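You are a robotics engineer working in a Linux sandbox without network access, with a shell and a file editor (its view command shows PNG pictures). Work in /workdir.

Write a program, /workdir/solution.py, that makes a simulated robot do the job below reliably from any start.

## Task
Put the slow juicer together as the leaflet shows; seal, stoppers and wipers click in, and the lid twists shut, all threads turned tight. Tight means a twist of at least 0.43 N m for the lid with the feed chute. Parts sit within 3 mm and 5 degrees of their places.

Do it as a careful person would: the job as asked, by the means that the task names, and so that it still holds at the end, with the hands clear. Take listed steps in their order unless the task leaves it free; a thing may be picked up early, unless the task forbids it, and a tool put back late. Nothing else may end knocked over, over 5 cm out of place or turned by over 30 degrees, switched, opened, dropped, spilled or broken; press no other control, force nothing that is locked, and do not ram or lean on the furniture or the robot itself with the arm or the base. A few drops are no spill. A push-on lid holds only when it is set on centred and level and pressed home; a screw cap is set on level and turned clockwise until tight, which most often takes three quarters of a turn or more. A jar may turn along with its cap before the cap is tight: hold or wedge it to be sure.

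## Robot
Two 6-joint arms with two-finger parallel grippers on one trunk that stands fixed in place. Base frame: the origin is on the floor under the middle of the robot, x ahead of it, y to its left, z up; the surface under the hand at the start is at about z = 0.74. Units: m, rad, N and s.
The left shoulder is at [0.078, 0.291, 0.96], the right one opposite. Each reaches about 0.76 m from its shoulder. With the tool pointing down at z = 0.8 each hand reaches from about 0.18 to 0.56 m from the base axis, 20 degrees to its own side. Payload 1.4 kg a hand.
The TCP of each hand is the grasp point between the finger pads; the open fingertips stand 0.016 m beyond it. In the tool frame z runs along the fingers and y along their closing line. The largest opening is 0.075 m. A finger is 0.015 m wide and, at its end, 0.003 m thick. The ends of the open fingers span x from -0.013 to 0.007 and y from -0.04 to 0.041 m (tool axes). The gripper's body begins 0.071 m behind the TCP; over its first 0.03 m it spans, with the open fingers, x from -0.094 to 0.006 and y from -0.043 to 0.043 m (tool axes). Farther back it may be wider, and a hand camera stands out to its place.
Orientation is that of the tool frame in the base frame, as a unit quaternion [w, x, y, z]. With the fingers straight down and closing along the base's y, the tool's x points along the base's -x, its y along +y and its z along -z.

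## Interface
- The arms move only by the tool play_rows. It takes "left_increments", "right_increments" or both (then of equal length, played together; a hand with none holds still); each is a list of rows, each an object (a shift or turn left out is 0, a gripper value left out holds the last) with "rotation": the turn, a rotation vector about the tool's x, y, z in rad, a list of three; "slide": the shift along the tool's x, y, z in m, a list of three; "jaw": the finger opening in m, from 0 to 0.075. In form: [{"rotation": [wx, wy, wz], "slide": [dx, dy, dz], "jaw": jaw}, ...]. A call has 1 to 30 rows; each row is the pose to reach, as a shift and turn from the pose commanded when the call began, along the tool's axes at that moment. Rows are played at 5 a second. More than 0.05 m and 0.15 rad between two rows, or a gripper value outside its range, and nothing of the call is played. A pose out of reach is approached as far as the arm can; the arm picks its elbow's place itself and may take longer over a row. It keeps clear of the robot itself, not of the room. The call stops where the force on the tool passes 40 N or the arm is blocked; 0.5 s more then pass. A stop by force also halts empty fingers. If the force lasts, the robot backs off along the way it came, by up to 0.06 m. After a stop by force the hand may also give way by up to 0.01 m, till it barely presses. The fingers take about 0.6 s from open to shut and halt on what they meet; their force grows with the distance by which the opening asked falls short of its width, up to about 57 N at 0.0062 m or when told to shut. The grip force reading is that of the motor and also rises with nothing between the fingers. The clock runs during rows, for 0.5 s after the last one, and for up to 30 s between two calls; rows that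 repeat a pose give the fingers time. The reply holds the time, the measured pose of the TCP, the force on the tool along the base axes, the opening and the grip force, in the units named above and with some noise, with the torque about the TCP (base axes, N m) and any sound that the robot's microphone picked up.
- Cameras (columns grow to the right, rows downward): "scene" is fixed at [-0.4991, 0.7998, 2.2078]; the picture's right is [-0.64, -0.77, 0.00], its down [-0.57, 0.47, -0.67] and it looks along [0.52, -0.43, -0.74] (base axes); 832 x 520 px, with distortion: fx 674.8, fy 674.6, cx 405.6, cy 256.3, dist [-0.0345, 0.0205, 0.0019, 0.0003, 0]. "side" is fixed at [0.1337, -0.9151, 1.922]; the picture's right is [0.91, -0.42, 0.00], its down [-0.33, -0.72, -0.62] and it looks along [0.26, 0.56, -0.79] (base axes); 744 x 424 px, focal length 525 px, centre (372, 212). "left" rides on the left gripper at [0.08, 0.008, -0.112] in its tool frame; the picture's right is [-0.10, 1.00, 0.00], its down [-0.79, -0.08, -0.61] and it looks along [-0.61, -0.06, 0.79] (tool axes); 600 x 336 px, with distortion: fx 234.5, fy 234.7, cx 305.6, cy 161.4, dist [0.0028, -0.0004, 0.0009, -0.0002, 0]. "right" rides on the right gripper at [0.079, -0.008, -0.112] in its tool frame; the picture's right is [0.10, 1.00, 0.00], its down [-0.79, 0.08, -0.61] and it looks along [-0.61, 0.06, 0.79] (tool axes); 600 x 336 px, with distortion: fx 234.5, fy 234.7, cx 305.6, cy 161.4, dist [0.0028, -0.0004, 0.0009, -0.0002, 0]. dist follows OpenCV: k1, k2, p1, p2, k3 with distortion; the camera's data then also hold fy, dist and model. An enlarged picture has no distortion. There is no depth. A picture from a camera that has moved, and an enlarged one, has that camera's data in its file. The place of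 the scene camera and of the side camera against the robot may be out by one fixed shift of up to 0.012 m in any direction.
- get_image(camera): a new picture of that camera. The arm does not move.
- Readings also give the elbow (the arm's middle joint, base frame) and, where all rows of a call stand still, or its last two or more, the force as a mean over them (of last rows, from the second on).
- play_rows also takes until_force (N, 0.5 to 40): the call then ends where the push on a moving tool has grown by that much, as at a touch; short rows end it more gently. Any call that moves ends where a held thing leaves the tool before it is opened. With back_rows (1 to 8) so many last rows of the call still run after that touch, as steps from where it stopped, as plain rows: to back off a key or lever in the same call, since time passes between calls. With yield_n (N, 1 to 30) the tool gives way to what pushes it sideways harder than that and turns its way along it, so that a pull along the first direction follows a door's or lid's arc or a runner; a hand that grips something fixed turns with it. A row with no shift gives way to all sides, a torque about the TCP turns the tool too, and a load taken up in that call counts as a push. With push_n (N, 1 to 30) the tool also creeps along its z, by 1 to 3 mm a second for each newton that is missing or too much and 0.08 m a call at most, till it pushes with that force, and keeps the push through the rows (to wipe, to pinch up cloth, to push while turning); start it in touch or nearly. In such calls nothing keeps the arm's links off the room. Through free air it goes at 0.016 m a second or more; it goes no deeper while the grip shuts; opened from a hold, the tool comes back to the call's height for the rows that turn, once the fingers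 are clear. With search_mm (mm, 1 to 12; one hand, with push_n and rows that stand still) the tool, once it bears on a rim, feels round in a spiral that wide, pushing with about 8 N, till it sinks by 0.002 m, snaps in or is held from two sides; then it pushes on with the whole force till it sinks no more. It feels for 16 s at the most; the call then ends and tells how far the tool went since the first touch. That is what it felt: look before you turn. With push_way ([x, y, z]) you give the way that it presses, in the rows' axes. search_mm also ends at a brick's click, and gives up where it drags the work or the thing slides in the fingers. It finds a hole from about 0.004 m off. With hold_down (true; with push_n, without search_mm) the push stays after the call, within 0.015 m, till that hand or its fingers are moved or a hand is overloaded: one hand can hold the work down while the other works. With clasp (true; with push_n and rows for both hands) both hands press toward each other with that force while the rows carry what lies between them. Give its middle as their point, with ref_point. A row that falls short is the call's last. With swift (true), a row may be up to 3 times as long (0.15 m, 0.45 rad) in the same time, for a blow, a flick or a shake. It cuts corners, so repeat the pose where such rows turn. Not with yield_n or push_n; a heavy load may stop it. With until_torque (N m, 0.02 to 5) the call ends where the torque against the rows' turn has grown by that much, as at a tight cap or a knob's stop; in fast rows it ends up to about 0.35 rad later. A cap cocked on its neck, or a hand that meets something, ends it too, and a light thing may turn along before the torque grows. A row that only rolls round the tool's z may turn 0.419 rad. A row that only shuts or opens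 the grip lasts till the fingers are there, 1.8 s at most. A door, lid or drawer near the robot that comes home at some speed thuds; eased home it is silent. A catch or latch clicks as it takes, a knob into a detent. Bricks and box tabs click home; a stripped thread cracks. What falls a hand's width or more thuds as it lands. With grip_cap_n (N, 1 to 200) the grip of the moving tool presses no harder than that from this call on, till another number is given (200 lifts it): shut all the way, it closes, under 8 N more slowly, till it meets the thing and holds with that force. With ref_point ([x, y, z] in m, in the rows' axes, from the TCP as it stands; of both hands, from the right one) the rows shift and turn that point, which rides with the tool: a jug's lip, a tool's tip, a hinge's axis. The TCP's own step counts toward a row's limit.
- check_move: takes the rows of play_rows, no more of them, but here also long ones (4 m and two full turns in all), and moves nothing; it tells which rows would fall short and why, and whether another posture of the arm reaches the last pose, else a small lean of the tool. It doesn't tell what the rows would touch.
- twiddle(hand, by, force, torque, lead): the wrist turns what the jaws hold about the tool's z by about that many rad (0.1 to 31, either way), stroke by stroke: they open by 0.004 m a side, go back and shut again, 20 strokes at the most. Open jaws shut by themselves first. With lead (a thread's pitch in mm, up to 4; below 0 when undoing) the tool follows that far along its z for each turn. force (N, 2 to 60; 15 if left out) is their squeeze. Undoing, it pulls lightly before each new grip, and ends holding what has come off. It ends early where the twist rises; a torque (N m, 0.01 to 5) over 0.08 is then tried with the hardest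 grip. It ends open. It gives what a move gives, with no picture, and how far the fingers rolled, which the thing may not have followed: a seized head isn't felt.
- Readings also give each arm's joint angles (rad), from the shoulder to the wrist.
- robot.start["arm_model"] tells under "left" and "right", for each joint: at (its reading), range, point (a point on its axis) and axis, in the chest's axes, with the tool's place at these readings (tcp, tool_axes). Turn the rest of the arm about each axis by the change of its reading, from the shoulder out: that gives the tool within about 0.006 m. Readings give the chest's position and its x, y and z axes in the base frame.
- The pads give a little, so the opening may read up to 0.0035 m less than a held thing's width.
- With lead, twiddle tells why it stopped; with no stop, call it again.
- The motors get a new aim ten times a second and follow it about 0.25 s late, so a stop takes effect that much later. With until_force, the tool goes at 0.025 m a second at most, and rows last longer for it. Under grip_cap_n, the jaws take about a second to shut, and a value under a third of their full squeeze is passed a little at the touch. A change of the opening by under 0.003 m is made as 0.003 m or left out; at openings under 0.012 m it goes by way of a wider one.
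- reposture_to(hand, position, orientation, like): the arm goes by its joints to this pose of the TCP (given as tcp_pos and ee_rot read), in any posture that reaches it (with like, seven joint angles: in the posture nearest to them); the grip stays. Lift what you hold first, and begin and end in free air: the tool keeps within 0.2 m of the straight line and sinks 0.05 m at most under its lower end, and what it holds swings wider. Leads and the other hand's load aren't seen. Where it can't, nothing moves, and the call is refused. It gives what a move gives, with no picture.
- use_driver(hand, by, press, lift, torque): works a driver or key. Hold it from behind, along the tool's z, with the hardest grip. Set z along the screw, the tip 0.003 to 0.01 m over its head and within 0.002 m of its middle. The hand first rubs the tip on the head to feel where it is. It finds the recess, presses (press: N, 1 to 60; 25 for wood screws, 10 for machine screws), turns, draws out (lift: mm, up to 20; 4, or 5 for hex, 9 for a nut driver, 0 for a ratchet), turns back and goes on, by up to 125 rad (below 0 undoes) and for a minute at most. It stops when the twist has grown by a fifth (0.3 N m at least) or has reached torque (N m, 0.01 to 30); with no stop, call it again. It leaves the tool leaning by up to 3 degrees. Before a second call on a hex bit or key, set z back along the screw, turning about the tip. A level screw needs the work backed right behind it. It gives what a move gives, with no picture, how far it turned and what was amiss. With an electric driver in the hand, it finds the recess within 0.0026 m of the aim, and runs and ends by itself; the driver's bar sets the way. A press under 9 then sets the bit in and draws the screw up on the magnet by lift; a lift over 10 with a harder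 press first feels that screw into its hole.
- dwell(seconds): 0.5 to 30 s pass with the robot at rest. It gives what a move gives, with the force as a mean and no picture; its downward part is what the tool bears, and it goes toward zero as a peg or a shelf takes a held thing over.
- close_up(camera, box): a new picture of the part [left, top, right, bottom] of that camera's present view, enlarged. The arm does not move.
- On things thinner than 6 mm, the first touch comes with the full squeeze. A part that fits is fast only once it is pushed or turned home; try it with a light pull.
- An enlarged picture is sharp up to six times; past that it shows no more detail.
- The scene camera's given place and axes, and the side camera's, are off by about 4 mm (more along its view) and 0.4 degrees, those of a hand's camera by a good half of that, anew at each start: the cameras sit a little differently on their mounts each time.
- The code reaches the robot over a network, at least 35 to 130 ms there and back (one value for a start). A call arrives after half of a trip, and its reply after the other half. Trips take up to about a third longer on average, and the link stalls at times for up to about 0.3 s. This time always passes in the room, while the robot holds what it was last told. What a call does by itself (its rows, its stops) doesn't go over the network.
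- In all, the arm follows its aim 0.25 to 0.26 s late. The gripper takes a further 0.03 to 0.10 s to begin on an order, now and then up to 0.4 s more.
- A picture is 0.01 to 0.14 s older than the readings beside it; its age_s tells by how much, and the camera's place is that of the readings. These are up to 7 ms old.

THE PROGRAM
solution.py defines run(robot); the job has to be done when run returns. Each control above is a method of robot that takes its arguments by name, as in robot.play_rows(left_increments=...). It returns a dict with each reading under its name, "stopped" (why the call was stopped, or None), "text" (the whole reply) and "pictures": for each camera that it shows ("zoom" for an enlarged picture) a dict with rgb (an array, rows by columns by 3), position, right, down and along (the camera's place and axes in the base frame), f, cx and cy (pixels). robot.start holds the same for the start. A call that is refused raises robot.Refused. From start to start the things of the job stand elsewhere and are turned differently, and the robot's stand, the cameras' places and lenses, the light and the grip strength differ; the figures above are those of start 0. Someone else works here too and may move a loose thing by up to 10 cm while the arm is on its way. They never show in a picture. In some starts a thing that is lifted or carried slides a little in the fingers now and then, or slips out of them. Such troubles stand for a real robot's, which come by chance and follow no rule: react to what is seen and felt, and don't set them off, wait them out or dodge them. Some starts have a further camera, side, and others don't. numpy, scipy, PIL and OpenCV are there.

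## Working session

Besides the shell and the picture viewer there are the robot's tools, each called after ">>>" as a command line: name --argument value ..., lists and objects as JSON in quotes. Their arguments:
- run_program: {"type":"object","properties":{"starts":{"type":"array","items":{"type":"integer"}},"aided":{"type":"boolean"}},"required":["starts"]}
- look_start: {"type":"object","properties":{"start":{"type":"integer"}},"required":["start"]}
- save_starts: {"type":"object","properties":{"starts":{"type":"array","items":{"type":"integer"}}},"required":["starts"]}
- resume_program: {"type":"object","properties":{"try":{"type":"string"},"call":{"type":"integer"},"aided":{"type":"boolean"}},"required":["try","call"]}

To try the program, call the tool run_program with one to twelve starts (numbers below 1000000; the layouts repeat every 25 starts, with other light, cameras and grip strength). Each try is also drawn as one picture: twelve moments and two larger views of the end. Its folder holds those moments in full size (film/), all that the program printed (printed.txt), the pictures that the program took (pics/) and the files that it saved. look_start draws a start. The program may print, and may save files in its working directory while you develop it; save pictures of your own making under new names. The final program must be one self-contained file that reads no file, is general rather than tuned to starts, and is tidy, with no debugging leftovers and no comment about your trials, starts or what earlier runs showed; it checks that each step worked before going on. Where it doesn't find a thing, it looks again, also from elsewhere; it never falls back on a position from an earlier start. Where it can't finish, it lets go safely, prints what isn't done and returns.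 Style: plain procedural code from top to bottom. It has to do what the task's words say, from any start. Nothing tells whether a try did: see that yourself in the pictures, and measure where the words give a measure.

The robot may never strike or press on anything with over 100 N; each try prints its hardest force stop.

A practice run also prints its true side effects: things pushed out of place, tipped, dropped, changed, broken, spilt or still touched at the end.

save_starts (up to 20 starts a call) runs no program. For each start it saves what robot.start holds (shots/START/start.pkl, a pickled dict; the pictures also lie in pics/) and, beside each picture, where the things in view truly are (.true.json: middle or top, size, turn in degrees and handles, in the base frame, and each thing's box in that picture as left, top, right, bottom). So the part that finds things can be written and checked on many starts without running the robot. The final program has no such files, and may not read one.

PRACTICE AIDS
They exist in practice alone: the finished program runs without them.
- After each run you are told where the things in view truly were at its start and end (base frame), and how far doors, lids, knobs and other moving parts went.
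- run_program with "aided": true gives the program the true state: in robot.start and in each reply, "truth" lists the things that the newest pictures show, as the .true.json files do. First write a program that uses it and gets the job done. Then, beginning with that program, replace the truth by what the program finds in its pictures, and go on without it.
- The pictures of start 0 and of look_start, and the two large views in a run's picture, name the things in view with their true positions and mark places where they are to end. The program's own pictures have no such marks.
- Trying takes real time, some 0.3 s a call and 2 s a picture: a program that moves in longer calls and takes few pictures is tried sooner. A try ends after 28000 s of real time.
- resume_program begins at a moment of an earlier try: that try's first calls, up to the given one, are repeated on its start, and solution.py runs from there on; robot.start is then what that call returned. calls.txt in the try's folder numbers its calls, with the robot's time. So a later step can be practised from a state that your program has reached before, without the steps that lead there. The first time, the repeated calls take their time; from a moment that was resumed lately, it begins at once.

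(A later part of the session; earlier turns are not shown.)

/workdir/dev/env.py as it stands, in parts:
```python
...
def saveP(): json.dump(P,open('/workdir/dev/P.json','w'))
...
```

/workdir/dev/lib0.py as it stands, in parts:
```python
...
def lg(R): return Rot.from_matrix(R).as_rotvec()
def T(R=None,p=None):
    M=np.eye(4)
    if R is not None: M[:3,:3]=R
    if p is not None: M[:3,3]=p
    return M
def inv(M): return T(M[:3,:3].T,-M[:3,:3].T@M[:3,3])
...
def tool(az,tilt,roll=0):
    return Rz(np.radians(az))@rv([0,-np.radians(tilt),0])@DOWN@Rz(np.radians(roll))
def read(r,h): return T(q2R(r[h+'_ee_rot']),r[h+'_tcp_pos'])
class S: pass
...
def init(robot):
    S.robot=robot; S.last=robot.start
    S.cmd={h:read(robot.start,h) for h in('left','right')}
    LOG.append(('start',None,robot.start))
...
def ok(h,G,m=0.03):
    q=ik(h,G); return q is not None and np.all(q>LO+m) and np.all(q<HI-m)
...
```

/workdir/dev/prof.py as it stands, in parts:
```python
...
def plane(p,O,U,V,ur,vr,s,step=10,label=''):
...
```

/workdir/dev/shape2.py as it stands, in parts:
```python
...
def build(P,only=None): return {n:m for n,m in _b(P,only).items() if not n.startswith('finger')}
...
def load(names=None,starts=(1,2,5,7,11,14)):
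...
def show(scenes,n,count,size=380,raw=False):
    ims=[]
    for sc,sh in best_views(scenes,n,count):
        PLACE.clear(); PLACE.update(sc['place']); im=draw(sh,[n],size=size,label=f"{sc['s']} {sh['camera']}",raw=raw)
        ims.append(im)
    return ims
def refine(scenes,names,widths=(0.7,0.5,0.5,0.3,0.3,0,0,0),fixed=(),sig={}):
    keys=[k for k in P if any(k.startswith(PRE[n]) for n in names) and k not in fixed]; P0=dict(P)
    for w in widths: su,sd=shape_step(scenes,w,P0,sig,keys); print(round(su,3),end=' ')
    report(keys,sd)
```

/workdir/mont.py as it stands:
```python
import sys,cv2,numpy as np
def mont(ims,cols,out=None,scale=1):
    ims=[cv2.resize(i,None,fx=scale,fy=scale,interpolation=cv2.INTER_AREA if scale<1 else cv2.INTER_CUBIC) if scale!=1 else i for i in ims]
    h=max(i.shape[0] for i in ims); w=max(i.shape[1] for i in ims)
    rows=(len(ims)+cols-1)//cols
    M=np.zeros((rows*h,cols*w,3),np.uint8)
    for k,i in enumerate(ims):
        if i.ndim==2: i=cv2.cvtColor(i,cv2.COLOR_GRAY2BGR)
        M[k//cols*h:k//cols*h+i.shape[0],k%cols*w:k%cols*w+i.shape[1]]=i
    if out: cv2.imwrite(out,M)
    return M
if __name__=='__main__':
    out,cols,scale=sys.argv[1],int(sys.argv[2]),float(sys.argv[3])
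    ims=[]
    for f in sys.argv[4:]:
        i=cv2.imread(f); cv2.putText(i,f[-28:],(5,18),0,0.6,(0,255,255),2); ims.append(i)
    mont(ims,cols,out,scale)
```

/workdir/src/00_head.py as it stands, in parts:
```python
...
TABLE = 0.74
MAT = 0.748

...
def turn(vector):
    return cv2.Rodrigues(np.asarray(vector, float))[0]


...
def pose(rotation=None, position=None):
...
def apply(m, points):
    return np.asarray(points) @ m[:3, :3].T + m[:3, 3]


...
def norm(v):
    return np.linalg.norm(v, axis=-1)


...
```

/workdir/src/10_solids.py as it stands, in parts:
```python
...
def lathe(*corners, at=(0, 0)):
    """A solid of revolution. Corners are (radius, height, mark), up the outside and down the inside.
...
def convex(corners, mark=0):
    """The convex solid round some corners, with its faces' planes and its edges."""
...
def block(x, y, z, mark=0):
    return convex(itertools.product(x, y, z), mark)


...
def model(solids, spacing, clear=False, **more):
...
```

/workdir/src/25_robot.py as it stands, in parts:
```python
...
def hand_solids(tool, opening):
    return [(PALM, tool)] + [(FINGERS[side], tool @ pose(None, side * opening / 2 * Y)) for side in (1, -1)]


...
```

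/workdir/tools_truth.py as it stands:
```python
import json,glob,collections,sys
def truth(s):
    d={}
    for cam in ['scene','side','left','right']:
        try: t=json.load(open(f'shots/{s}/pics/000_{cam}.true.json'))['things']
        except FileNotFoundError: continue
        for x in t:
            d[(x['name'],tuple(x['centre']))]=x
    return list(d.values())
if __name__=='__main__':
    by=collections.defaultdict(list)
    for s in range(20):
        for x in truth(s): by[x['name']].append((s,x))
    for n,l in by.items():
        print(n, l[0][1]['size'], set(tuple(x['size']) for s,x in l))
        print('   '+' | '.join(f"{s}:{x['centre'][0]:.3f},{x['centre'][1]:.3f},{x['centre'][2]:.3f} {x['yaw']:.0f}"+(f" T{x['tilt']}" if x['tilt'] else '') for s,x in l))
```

View /workdir/v/a.png

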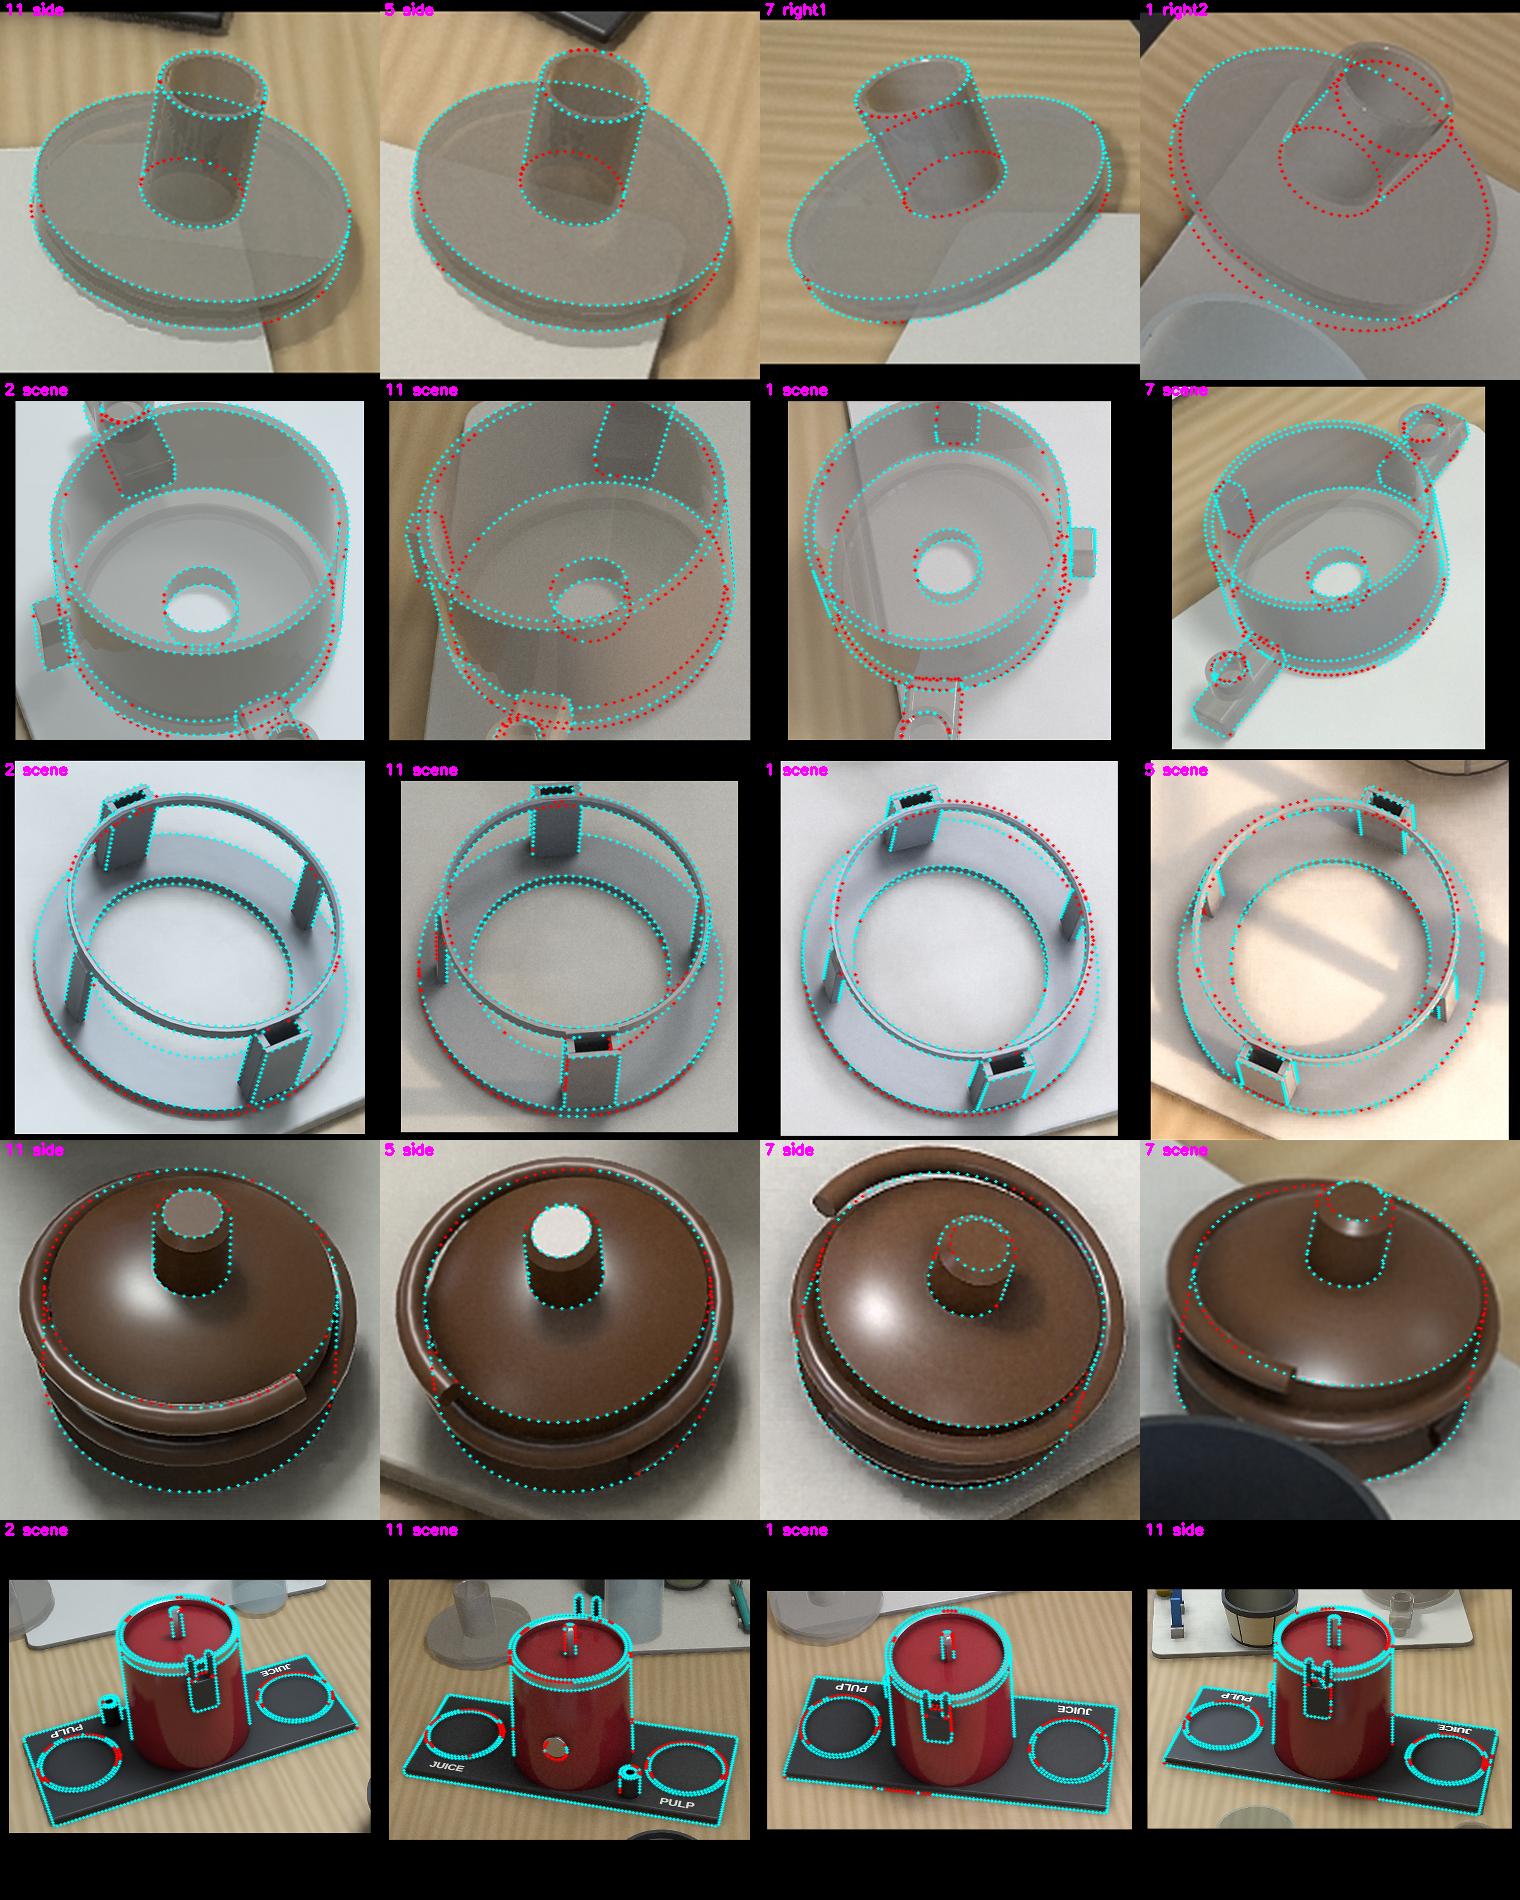

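```bash
cd /workdir; cat > /tmp/a.py <<'E'
exec(open('/workdir/dev/shape2.py').read())
P.update(ld_ci=19.4,dr_fr=57,dr_pr=13,dr_pi=10.3,dr_jr=10.5,dr_ji=7.8,dr_px=94.5,dr_sx=94.5,ba_t=10,ba_x=175,ba_y=70); PARTS.update(build(P))
N=['cup','beaker','sieve','funnel','pusher','strainer','seal','pulp stopper','juice stopper','wiper 1','brush']; sc=load(N+['wiper 2']); refine(sc,N); saveP()
mont(sum([show(sc,n,3,255) for n in N],[]),6,'v/a.png')
E
time python3 /tmp/a.py; python3 tools_truth.py | grep -v '^   ' | cut -c1-70
```

```text
0.714 0.709 0.713 0.709 0.71 0.71 0.71 0.71 
cup_r=37.85 cup_ri=35.35 cup_h=104.17 
bk_r=38.02 bk_ri=35.46 bk_h=93.95 bk_f=3.00? 
sv_r=41.02 sv_ri=30.90 sv_h=28.23 sv_z=19.38 sv_rb=26.51 sv_rt=33.34? sv_rf=24.82 sv_f=2.34 
st_rf=35.08 
fn_c=27.15 fn_cz=13.65? fn_r=46.53 fn_ri=42.91 fn_h=35.75 fn_so=24.51 fn_si=18.90 fn_sz=14.69 
pu_r=18.05 pu_fz=61.40 pu_fr=23.49 pu_ft=65.35 pu_n=9.02 pu_kz=82.03 pu_k=13.87 pu_h=97.73 
st_r=47.37 st_ri=43.44 st_h=57.45 st_z=49.57 st_rt=47.13 st_rb=36.99 st_hole=22.12 st_f=4.60 
ps_r=14.69 ps_z=11.09? ps_s=9.62 
js_r=12.45 js_z=11.57? js_s=7.55 
sp_h=24.53? 
se_r=20.99 se_z=14.41 se_s=16.39 se_i=6.98 se_h=24.65 
wi_x=2.08 wi_y=5.73 wi_h=52.99? 
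br_r=5.84 br_z=87.66? br_h=124.06 br_w=5.58 br_b=-2.89? br_f=1.84? 
juicer motor base [0.35, 0.146, 0.175] {(0.35, 0.146, 0.175)}
juice beaker [0.076, 0.076, 0.095] {(0.076, 0.076, 0.095)}
foam sieve [0.082, 0.08, 0.029] {(0.082, 0.08, 0.029)}
pulp cup [0.076, 0.076, 0.105] {(0.076, 0.076, 0.105)}
cleaning brush [0.02, 0.012, 0.125] {(0.02, 0.012, 0.125)}
juicing drum [0.242, 0.14, 0.076] {(0.242, 0.14, 0.076)}
wiper frame [0.118, 0.118, 0.045] {(0.118, 0.118, 0.045)}
steel strainer [0.095, 0.095, 0.058] {(0.095, 0.095, 0.058)}
auger [0.07, 0.07, 0.05] {(0.07, 0.07, 0.05)}
feed funnel [0.093, 0.093, 0.036] {(0.093, 0.093, 0.036)}
food pusher [0.047, 0.047, 0.098] {(0.047, 0.047, 0.098)}
shaft seal [0.042, 0.04, 0.025] {(0.042, 0.04, 0.025)}
juice stopper [0.025, 0.025, 0.026] {(0.025, 0.025, 0.026)}
pulp stopper [0.03, 0.03, 0.026] {(0.03, 0.03, 0.026)}
silicone wiper [0.005, 0.012, 0.054] {(0.005, 0.012, 0.054)}
real	0m23.362s
user	0m39.918s
sys	0m0.085s
```

View /workdir/v/a.png

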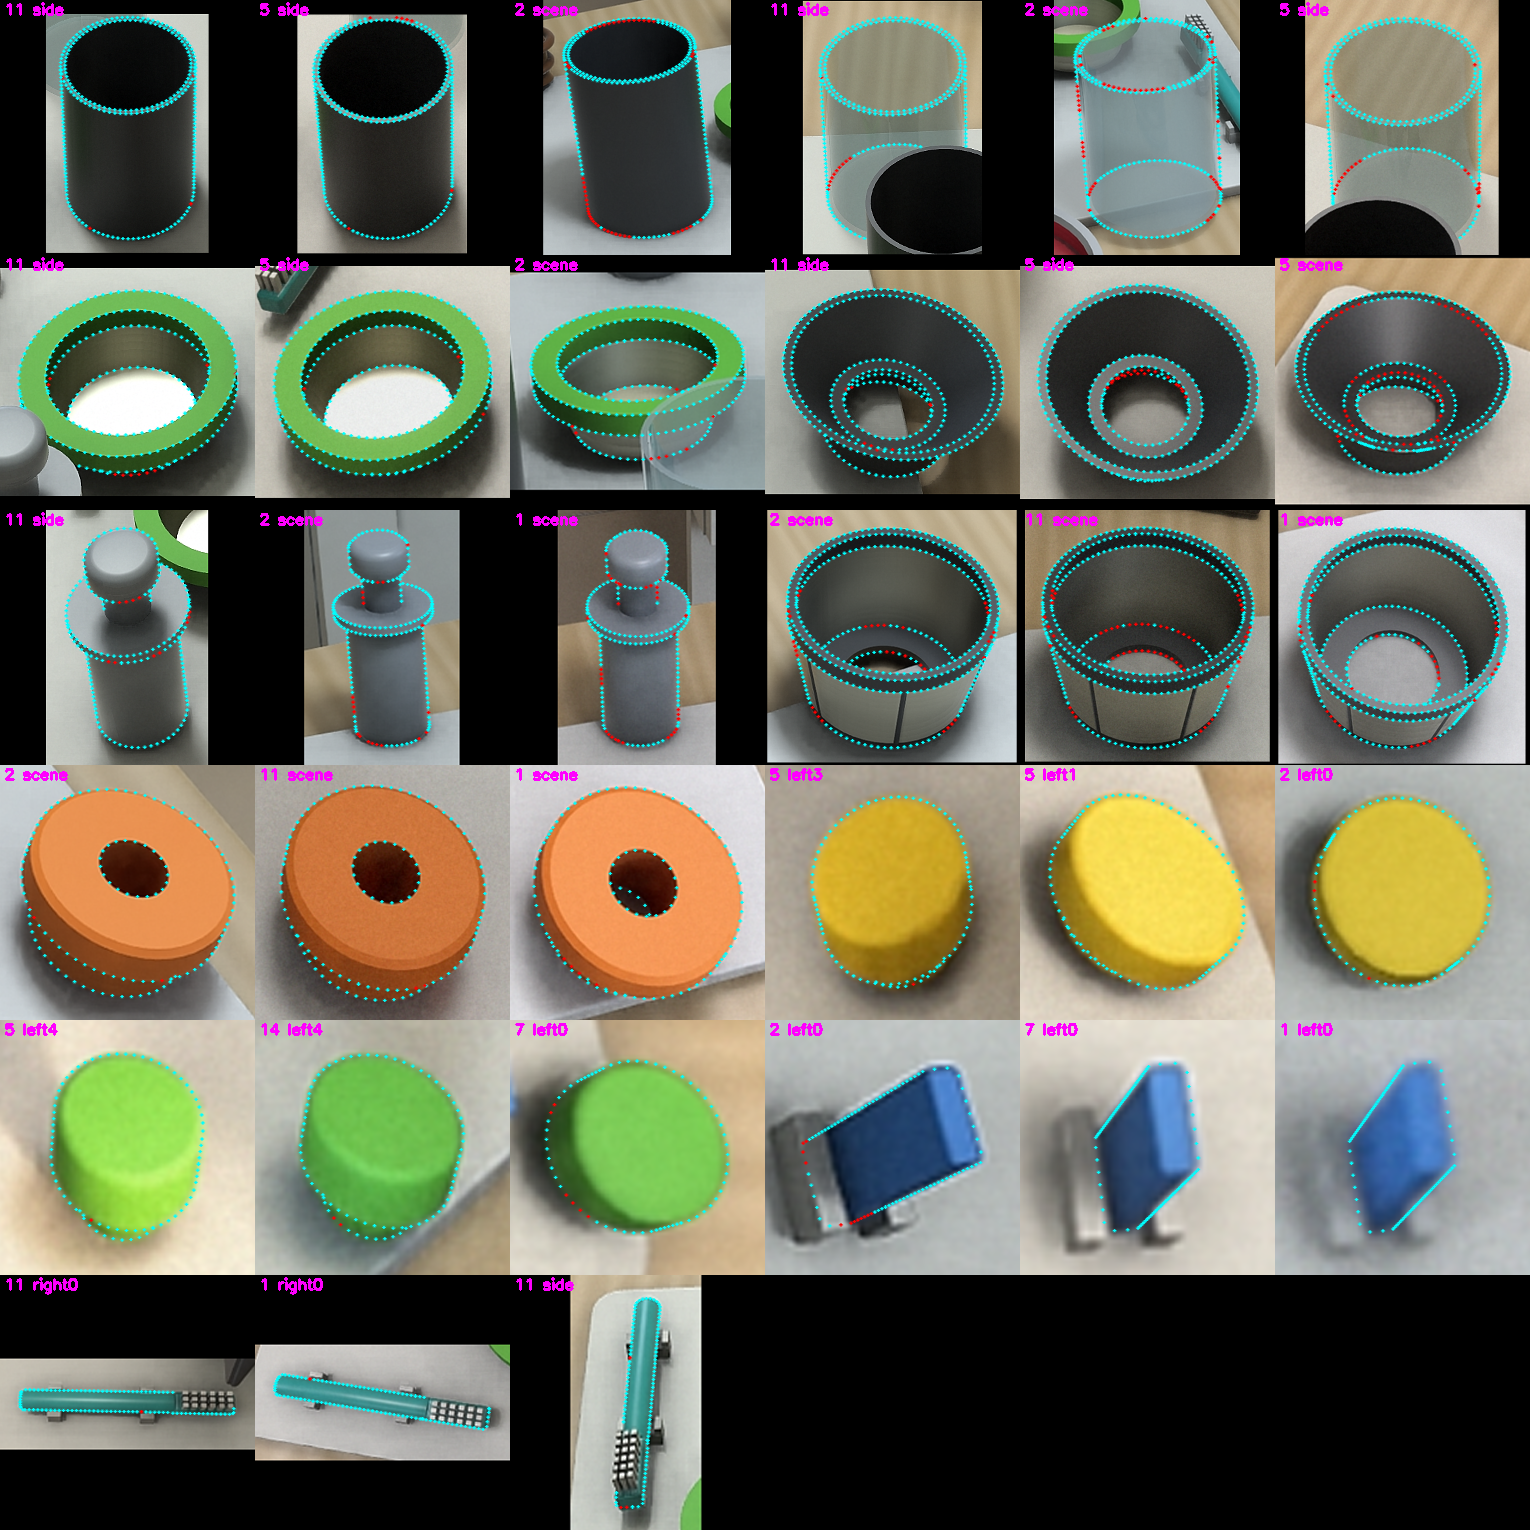

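```bash
cd /workdir; cat > dev/e1.py <<'E'
def run(robot):
    init(robot); log=open('out.txt','w')
    h='right'
    def chk(path):
        I=inv(S.cmd[h]); rows=[{'slide':(I@G)[:3,3].tolist(),'rotation':lg((I@G)[:3,:3]).tolist()} for G in path]
        return robot.check_move(**{h+'_increments':rows})
    first=True
    for y in(-0.15,-0.3,-0.45,-0.6):
      for z in(0.765,0.82,0.90):
        for az,tilt in((0,0),(0,20),(0,-20),(-90,0),(90,0)):
            xs=np.arange(0.36,0.07,-0.01); path=[T(tool(az,tilt),[x,y,z]) for x in xs]
            r=chk(path)
            if first: print(r,file=log); first=False
            good=[x for x,G in zip(xs,path) if ok(h,G,0)]
            print(y,z,az,tilt,'ik ok to',round(min(good),2) if good else None,r['text'][:230].replace('\n',' '),file=log)
    log.close()
E
cat dev/lib0.py dev/e1.py > solution.py
cat > src/20_parts.py <<'E'
# ---------------------------------------------------------------- the juicer's parts

def tube(outer, inner, low, high, marks=(1, 1, 1, 1), at=(0, 0)):
    return lathe(*zip((outer, outer, inner, inner), (low, high, high, low), marks), at=at)


def plug(stem, head, step, height, bore=0):
    return lathe((bore, 0, 0), (stem - 1, 0, 0), (stem, 1, 0), (stem, step, -1), (head, step, 0),
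                 (head, height - 1.3, 0), (head - 1.3, height, 0), (bore, height, 1))


def can(height, mark):
    return lathe((0, 0, 0), (37.9, 0, mark), (37.9, height, 1), (35.4, height, 1), (35.4, 3, -1), (0, 3, 0))


RIM = (-1, 1, 1, -1)
WIPER = [block((-2.2, 2.2), (-5.8, 5.8), (0, 54))]
PARTS = {
    'base': model([
        block((-174.6, 174.6), (-69.8, 69.8), (0, 9.8)),
        lathe((0, 9, 0), (66.5, 9, -1), (66.5, 10.4, 1), (61.9, 141, -1), (62, 141.1, 1), (62, 151.1, 1),
              (57.6, 151.1, 1), (57.6, 141, -1), (5.4, 141, -1), (5.4, 173, 0), (3.5, 175, 0), (0, 175, 0)),
        tube(44.2, 40.6, 9, 13, RIM, (128, 0)), tube(44.2, 40.6, 9, 13, RIM, (-128, 0)),
        tube(10.5, 6.5, 9, 40, RIM, (76, -52)),
        block((6.8, 12.6), (66.3, 75.8), (141, 167)), block((-6.8, -12.6), (66.3, 75.8), (141, 167)),
        block((-12.6, 12.6), (66.3, 75.8), (102, 141)),
        convex((12 * np.cos(a), y, 66.4 + 12 * np.sin(a)) for a in np.arange(12) * np.pi / 6 for y in (-67.2, -64)),
    ], 4),
    'brush': model([lathe((0, 0, 0), (4.9, 0, 0), (5.9, 1, 0), (5.9, 88, -1), (0, 88, 0)),
                    block((-4, 3), (-5.6, 5.6), (88, 124.5)), block((3, 14), (-5, 5), (92, 123), -1)], 2.5),
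    'cup': model([can(104.7, 0)], 3),
    'beaker': model([can(94.6, 1)], 3, clear=True),
    'sieve': model([lathe((0, 0, 0), (26.5, 0, 0), (33, 19.9, -1), (41, 19.9, 1), (41, 28.8, 1), (30.9, 28.8, 1),
                          (30.9, 19.9, 1), (24.8, 2.8, 1), (0, 2.8, 0))], 3),
    'drum': model([
        lathe((16.9, 0, 1), (57, 0, -1), (57, 10.3, -1), (64, 10.3, 0), (64, 76, 1), (60, 76, 1), (60, 15, 1),
              (16.9, 15, 1)),
        block((-6, 6), (64, 76), (12.3, 49.7)),
        block((64, 120), (-13, 13), (15, 31)), block((-64, -120), (-10.5, 10.5), (15, 31)),
        tube(13, 10.3, 31, 45, RIM, (94.5, 0)), tube(10.5, 8, 31, 45, RIM, (-94.5, 0)),
    ], 3.5, clear=True),
    'seal': model([plug(16.4, 21, 14.8, 25, 7)], 2),
    'juice stopper': model([plug(7.5, 12.45, 12, 25.7)], 1.5),
    'pulp stopper': model([plug(9.7, 14.8, 12, 25.7)], 1.5),
    'frame': model([tube(59, 38.9, 0, 5), tube(50.4, 48.3, 40, 45, (0, 0, 0, 0))] + [
        solid for s in (-1, 1) for solid in (
            block((48.6 * s, 58 * s), (-9.5, 9.5), (5, 42.3), 1),
            block((50.6 * s, 55.9 * s), (-6.3, 6.3), (42.3, 42.4)),
            block((-4.9, 4.9), (48.6 * s, 51.9 * s), (5, 40)))], 3),
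    'wiper 1': model(WIPER, 1.5),
    'wiper 2': model(WIPER, 1.5),
    'strainer': model([lathe((37, 0, 0), (47, 50, -1), (47.4, 50, 1), (47.4, 58, 1), (43.4, 58, 1), (43.4, 50, 1),
                             (35.1, 5, 1), (22.1, 5, 0), (22.1, 0, 0))], 3),
    'auger': model([lathe((0, 0, 0), (30.2, 0, 0), (29.8, 27.3, 1), (18, 32.3, -1), (7.8, 33.8, 1), (7.8, 48, 0),
                          (6, 50, 1), (0, 50, 0))], 2),
    'lid': model([lathe((68, 0, 0), (68, 15.5, 1), (22.4, 15.5, -1), (22.4, 75, 1), (19.3, 75, 1), (19.3, 12, -1),
                        (64.5, 12, -1), (64.5, 0, -1))], 3.5, clear=True),
    'funnel': model([lathe((27.1, 0, 0), (27.1, 14, -1), (46.5, 36, 1), (42.9, 36, 1), (24.5, 15, 1), (18.9, 15, 1),
                           (18.9, 12, 0), (23.3, 12, -1), (23.3, 0, 0))], 3),
    'pusher': model([lathe((0, 0, 0), (16.5, 0, 0), (18, 1.5, 0), (18, 61.8, -1), (23.5, 61.8, 0), (23.5, 65.7, 1),
                           (9, 65.7, -1), (9, 82.3, -1), (10.9, 82.3, 0), (13.9, 85.3, 0), (13.9, 95, 0),
                           (10.9, 98, 0), (0, 98, 0))], 2.5),
}
E
sed -i 's/^MAT = 0.748/MAT = 0.7477/' src/00_head.py
```

```text
(no output)
```

>>> run_program --starts '[13]'

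```text
start 13: the program ran to its end; ended at 3 s after 60 calls; force stops 0; side effects: none; picture: runs/011_start13/film.png
truly, at the start (base frame, m): juicer motor base middle [0.434, -0.029, 0.827], turned 6.0 degrees; juice beaker middle [0.354, -0.236, 0.795], turned 90.0 degrees; foam sieve middle [0.315, -0.394, 0.762], turned -92.0 degrees; pulp cup middle [0.421, -0.383, 0.8], turned -92.0 degrees; cleaning brush middle [0.253, -0.304, 0.765], turned -2.0 degrees; juicing drum middle [0.559, 0.32, 0.786], turned -93.0 degrees; wiper frame middle [0.403, 0.414, 0.77], turned -93.0 degrees; steel strainer middle [0.391, 0.206, 0.777], turned 179.0 degrees; auger middle [0.436, -0.489, 0.773], turned -92.0 degrees; feed funnel middle [0.582, -0.467, 0.766], turned -60.0 degrees; food pusher middle [0.3, -0.514, 0.797], turned 75.0 degrees; shaft seal middle [0.238, 0.481, 0.757], turned -160.0 degrees; juice stopper middle [0.287, 0.39, 0.761], turned -93.0 degrees; pulp stopper middle [0.295, 0.322, 0.761], turned -114.0 degrees; silicone wiper middle [0.272, 0.276, 0.775], turned -93.0 degrees; silicone wiper middle [0.269, 0.221, 0.775], turned -93.0 degrees
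truly, at the end (base frame, m): juicer motor base middle [0.434, -0.029, 0.827], turned 6.0 degrees; juice beaker middle [0.354, -0.236, 0.795], turned 90.0 degrees; foam sieve middle [0.315, -0.394, 0.762], turned -92.0 degrees; pulp cup middle [0.421, -0.383, 0.8], turned -92.0 degrees; cleaning brush middle [0.253, -0.304, 0.765], turned -2.0 degrees; juicing drum middle [0.559, 0.32, 0.786], turned -93.0 degrees; wiper frame middle [0.403, 0.414, 0.77], turned -93.0 degrees; steel strainer middle [0.391, 0.206, 0.777], turned 179.0 degrees; auger middle [0.436, -0.489, 0.773], turned -92.0 degrees; feed funnel middle [0.582, -0.467, 0.766], turned -60.0 degrees; food pusher middle [0.3, -0.514, 0.797], turned 75.0 degrees; shaft seal middle [0.238, 0.481, 0.757], turned -160.0 degrees; juice stopper middle [0.287, 0.39, 0.761], turned -93.0 degrees; pulp stopper middle [0.295, 0.322, 0.761], turned -114.0 degrees; silicone wiper middle [0.272, 0.276, 0.775], turned -93.0 degrees; silicone wiper middle [0.269, 0.221, 0.775], turned -93.0 degrees
```

```bash
cd /workdir; head -1 runs/011_start13/out.txt | cut -c1-700; tail -n +2 runs/011_start13/out.txt | sed -e 's/right hand//; s/the arm would //' | cut -c1-170 | head -32; cat > /tmp/a.py <<'E'
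exec(open('/workdir/dev/prof.py').read())
ims=[]
for s in(7,14):
  st=pickle.load(open(f'shots/{s}/start.pkl','rb'))
  for c in('scene','side'):
    p=st['pictures'][c]
    ims.append(plane(p,np.array([0,0,0.893]),np.array([0,-1.,0]),np.array([1.,0,0]),(-600,600),(-300,400),0.6,100,c))
mont(ims,2,'v/a.png')
E
python3 /tmp/a.py
```

```text
{'stopped': None, 'text': "right hand would fall short: row 21, 22, 23, 24, 25, 26, 27, 28, 29 (row 21: the arm would meet the robot's body; short by 0.011 m and 0.0 rad; no clear posture reaches the last pose from here)", 'right hand would fall short': "row 21, 22, 23, 24, 25, 26, 27, 28, 29 (row 21: the arm would meet the robot's body; short by 0.011 m and 0.0 rad; no clear posture reaches the last pose from here)", 'pictures': {}}
-0.15 0.765 0 0 ik ok to 0.08  would fall short: row 21, 22, 23, 24, 25, 26, 27, 28, 29 (row 21: meet the robot's body; short by 0.011 m and 0.0 rad; no clear posture rea
-0.15 0.765 0 20 ik ok to 0.08  would fall short: row 8, 9, 10, 11, 12, 13, 14, 15, 16, 17, 18, 19, 20, 21, 22, 23, 24, 25, 26, 27, 28, 29 (row 8: meet the robot's body; 
-0.15 0.765 0 -20 ik ok to 0.08  would fall short: row 22, 23, 24, 25, 26, 27, 28, 29 (row 22: meet the robot's body; short by 0.012 m and 0.0 rad; no clear posture reach
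-0.15 0.765 -90 0 ik ok to 0.26  would fall short: row 12, 13, 14, 15, 16, 17, 18, 19, 20, 21, 22, 23, 24, 25, 26, 27, 28, 29 (row 12: joint 6 at its end (1 is at the sho
-0.15 0.765 90 0 ik ok to 0.08  would fall short: row 15, 16, 17, 18, 19, 20, 21, 22, 23, 24, 25, 26, 27, 28, 29 (row 15: meet the robot's body; short by 0.007 m and 0.0 
-0.15 0.82 0 0 ik ok to 0.08  would fall short: row 21, 22, 23, 24, 25, 26, 27, 28, 29 (row 21: meet the robot's body; short by 0.011 m and 0.0 rad; no clear posture reac
-0.15 0.82 0 20 ik ok to 0.08  would fall short: row 19, 20, 21, 22, 23, 24, 25, 26, 27, 28, 29 (row 19: meet the robot's body; short by 0.005 m and 0.0 rad; no clear pos
-0.15 0.82 0 -20 ik ok to 0.08  would fall short: row 20, 21, 22, 23, 24, 25, 26, 27, 28, 29 (row 20: meet the robot's body; short by 0.006 m and 0.0 rad; no clear postur
-0.15 0.82 -90 0 ik ok to 0.26  would fall short: row 12, 13, 14, 15, 16, 17, 18, 19, 20, 21, 22, 23, 24, 25, 26, 27, 28, 29 (row 12: joint 6 at its end (1 is at the shou
-0.15 0.82 90 0 ik ok to 0.08  would fall short: row 16, 17, 18, 19, 20, 21, 22, 23, 24, 25, 26, 27, 28, 29 (row 16: meet the robot's body; short by 0.01 m and 0.0 rad; n
-0.15 0.9 0 0 ik ok to 0.08 every row is in reach
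-0.15 0.9 0 20 ik ok to 0.08 every row is in reach
-0.15 0.9 0 -20 ik ok to 0.08 every row is in reach
-0.15 0.9 -90 0 ik ok to 0.26  would fall short: row 12, 13, 14, 15, 16, 17, 18, 19, 20, 21, 22, 23, 24, 25, 26, 27, 28, 29 (row 12: joint 6 at its end (1 is at the shoul
-0.15 0.9 90 0 ik ok to 0.08 every row is in reach
-0.3 0.765 0 0 ik ok to 0.11  would fall short: row 17, 18, 19, 20, 21, 22, 23, 24, 25, 26, 27, 28, 29 (row 17: meet the robot's body; short by 0.006 m and 0.0 rad; no cl
-0.3 0.765 0 20 ik ok to 0.2  would fall short: row 8, 9, 10, 11, 12, 13, 14, 15, 16, 17, 18, 19, 20, 21, 22, 23, 24, 25, 26, 27, 28, 29 (row 8: meet the robot's body; sh
-0.3 0.765 0 -20 ik ok to 0.08  would fall short: row 22, 23, 24, 25, 26, 27, 28, 29 (row 22: meet the robot's body; short by 0.011 m and 0.0 rad; no clear posture reache
-0.3 0.765 -90 0 ik ok to 0.15  would fall short: row 15, 16, 17, 18, 19, 20, 21, 22, 23, 24, 25, 26, 27, 28, 29 (row 15: meet the robot's body; short by 0.009 m and 0.0 
-0.3 0.765 90 0 ik ok to 0.15  would fall short: row 15, 16, 17, 18, 19, 20, 21, 22, 23, 24, 25, 26, 27, 28, 29 (row 15: meet the robot's body; short by 0.009 m and 0.0 r
-0.3 0.82 0 0 ik ok to 0.08  would fall short: row 15, 16, 17, 18, 19, 20, 21, 22, 23, 24, 25, 26, 27, 28, 29 (row 15: meet the robot's body; short by 0.009 m and 0.0 rad
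-0.3 0.82 0 20 ik ok to 0.1  would fall short: row 14, 15, 16, 17, 18, 19, 20, 21, 22, 23, 24, 25, 26, 27, 28, 29 (row 14: meet the robot's body; short by 0.01 m and 0.0 
-0.3 0.82 0 -20 ik ok to 0.08  would fall short: row 19, 20, 21, 22, 23, 24, 25, 26, 27, 28, 29 (row 19: meet the robot's body; short by 0.005 m and 0.0 rad; no clear pos
-0.3 0.82 -90 0 ik ok to 0.08  would fall short: row 16, 17, 18, 19, 20, 21, 22, 23, 24, 25, 26, 27, 28, 29 (row 16: meet the robot's body; short by 0.011 m and 0.0 rad; 
-0.3 0.82 90 0 ik ok to 0.08  would fall short: row 16, 17, 18, 19, 20, 21, 22, 23, 24, 25, 26, 27, 28, 29 (row 16: meet the robot's body; short by 0.011 m and 0.0 rad; n
-0.3 0.9 0 0 ik ok to 0.08  would fall short: row 16, 17, 18, 19, 20, 21, 22, 23, 24, 25, 26, 27, 28, 29 (row 16: meet the robot's body; short by 0.004 m and 0.0 rad; no 
-0.3 0.9 0 20 ik ok to 0.08  would fall short: row 12, 13, 14, 15, 16, 17, 18, 19, 20, 21, 22, 23, 24, 25, 26, 27, 28, 29 (row 12: meet the robot's body; short by 0.012 m
-0.3 0.9 0 -20 ik ok to 0.08  would fall short: row 21, 22, 23, 24, 25, 26, 27, 28, 29 (row 21: meet the robot's body; short by 0.004 m and 0.0 rad; no clear posture reac
-0.3 0.9 -90 0 ik ok to 0.08  would fall short: row 19, 20, 21, 22, 23, 24, 25, 26, 27, 28, 29 (row 19: meet the robot's body; short by 0.013 m and 0.0 rad; no clear post
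-0.3 0.9 90 0 ik ok to 0.08  would fall short: row 19, 20, 21, 22, 23, 24, 25, 26, 27, 28, 29 (row 19: meet the robot's body; short by 0.011 m and 0.0 rad; no clear postu
-0.45 0.765 0 0 ik ok to 0.08  would fall short: row 21, 22, 23, 24, 25, 26, 27, 28, 29 (row 21: meet the robot's body; short by 0.012 m and 0.0 rad; no clear posture rea
-0.45 0.765 0 20 ik ok to 0.08  would fall short: row 18, 19, 20, 21, 22, 23, 24, 25, 26, 27, 28, 29 (row 18: meet the robot's body; short by 0.009 m and 0.0 rad; no clea
```

View /workdir/v/a.png

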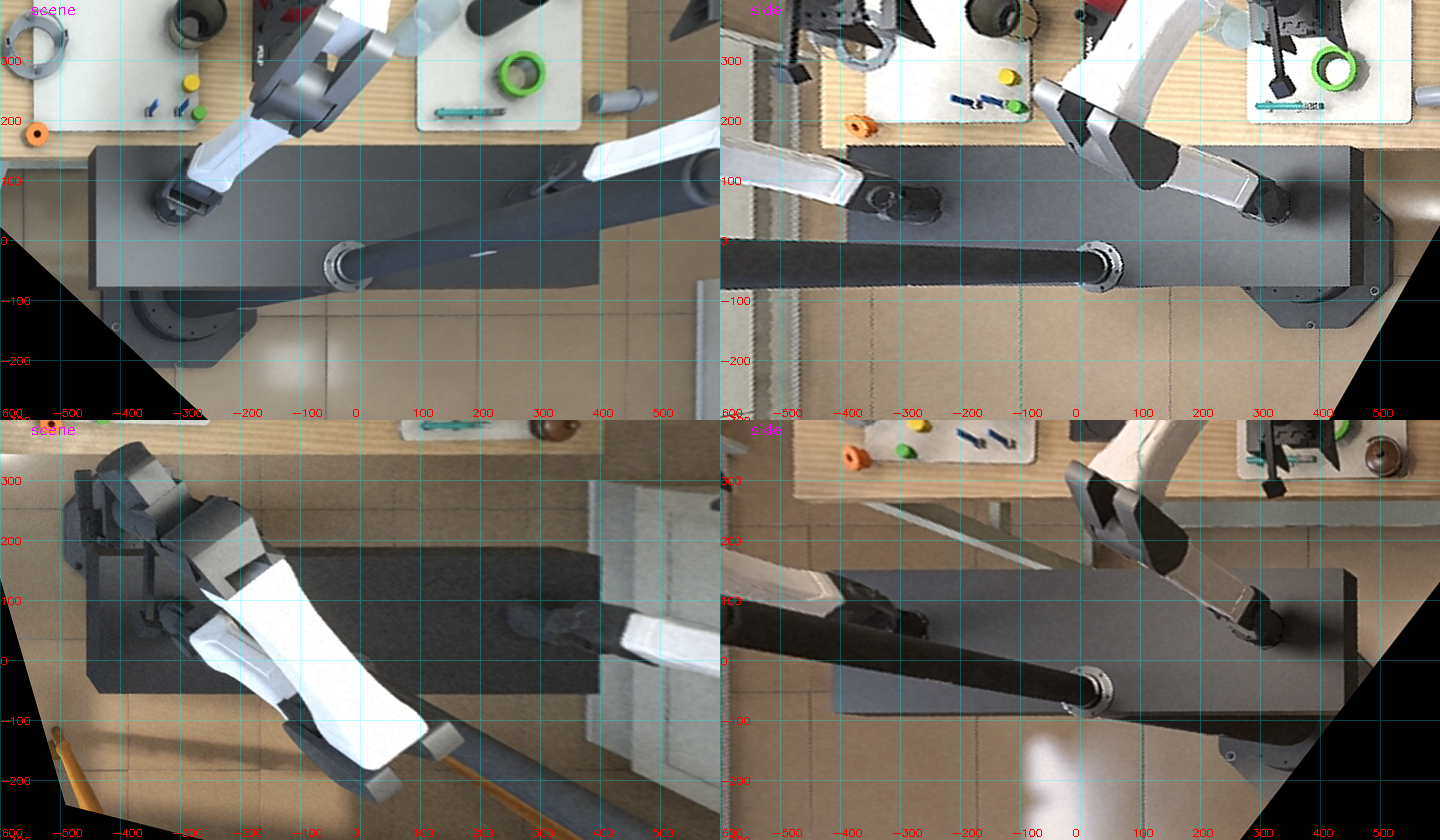

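```bash
cd /workdir; cat > /tmp/a.py <<'E'
exec(open('/workdir/dev/env.py').read())
import re
from scipy.optimize import least_squares
def tool(az,tilt): return turn(Z*az*DEG)@turn(-Y*tilt*DEG)@np.diag([-1.,1,-1])
D=[]
for l in open('runs/011_start13/out.txt').readlines()[1:]:
    y,z,az,tilt=map(float,l.split()[:4]); m=re.search(r"\(row (\d+): the arm would meet the robot's body; short by ([\d.]+)",l)
    if m:
        x=0.36-0.01*(int(m[1])-1)+0.005; M=pose(tool(az,tilt),[x,y,z])
        D.append(((x,y,z,az,tilt),np.vstack([apply(m_,p['skin']) for p,m_ in hand_solids(M,0.075)+[(LENS,M)]])))
    elif 'every' in l: print('free',l[:22],end='; ')
def cl(v,pts):
    o=np.stack([pts[:,0]-v[0],abs(pts[:,1])-v[1],pts[:,2]-v[2]],1); a=(norm(np.maximum(o,0))+np.minimum(o.max(1),0)).min()
    o=np.stack([norm(pts[:,:2]-[0.06,-0.3])-v[3],pts[:,2]-1.0],1); b=(norm(np.maximum(o,0))+np.minimum(o.max(1),0)).min()
    return a,b
r=least_squares(lambda v:[min(cl(v,p))-0.008 for _,p in D],[0.15,0.42,0.85,0.05],loss='soft_l1',f_scale=0.005,diff_step=1e-2); print('\n',r.x)
print('; '.join(f'{np.round(k,2).tolist()} {np.round(np.array(cl(r.x,p))*1000)}' for k,p in D if abs(min(cl(r.x,p))-0.008)>0.006), len(D))
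E
python3 /tmp/a.py
```

```text
free -0.15 0.9 0 0 ik ok to; free -0.15 0.9 0 20 ik ok t; free -0.15 0.9 0 -20 ik ok ; free -0.15 0.9 90 0 ik ok t; free -0.45 0.9 0 0 ik ok to; free -0.45 0.9 0 20 ik ok t; free -0.45 0.9 0 -20 ik ok ; free -0.45 0.9 -90 0 ik ok ; free -0.6 0.765 0 0 ik ok t; free -0.6 0.765 0 20 ik ok ; free -0.6 0.765 0 -20 ik ok; free -0.6 0.765 -90 0 ik ok; free -0.6 0.82 0 0 ik ok to; free -0.6 0.82 0 20 ik ok t; free -0.6 0.82 0 -20 ik ok ; free -0.6 0.82 -90 0 ik ok ; free -0.6 0.9 0 0 ik ok to ; free -0.6 0.9 0 20 ik ok to; free -0.6 0.9 -90 0 ik ok t; 
 [0.15  0.421 0.873 0.046]
[0.16, -0.15, 0.76, 0.0, 0.0] [-4. 82.]; [0.16, -0.15, 0.76, 0.0, -20.0] [-5. 88.]; [0.22, -0.15, 0.76, 90.0, 0.0] [ 14. 104.]; [0.18, -0.15, 0.82, 0.0, -20.0] [15. 95.]; [0.2, -0.3, 0.76, 0.0, 0.0] [-4. -5.]; [0.16, -0.3, 0.76, 0.0, -20.0] [-5. -7.]; [0.22, -0.3, 0.76, -90.0, 0.0] [14. 58.]; [0.22, -0.3, 0.76, 90.0, 0.0] [14. 58.]; [0.22, -0.3, 0.82, 0.0, 0.0] [51. 15.]; [0.24, -0.3, 0.82, 0.0, 20.0] [ 14. -11.]; [0.18, -0.3, 0.82, 0.0, -20.0] [25. 23.]; [0.22, -0.3, 0.9, 0.0, 0.0] [60. 18.]; [0.16, -0.3, 0.9, 0.0, -20.0] [16. 32.]; [0.16, -0.45, 0.76, 0.0, -20.0] [-5. 88.]; [0.12, -0.45, 0.76, -90.0, 0.0] [-4. 10.]; [0.18, -0.45, 0.82, 0.0, -20.0] [15. 95.] 31
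```

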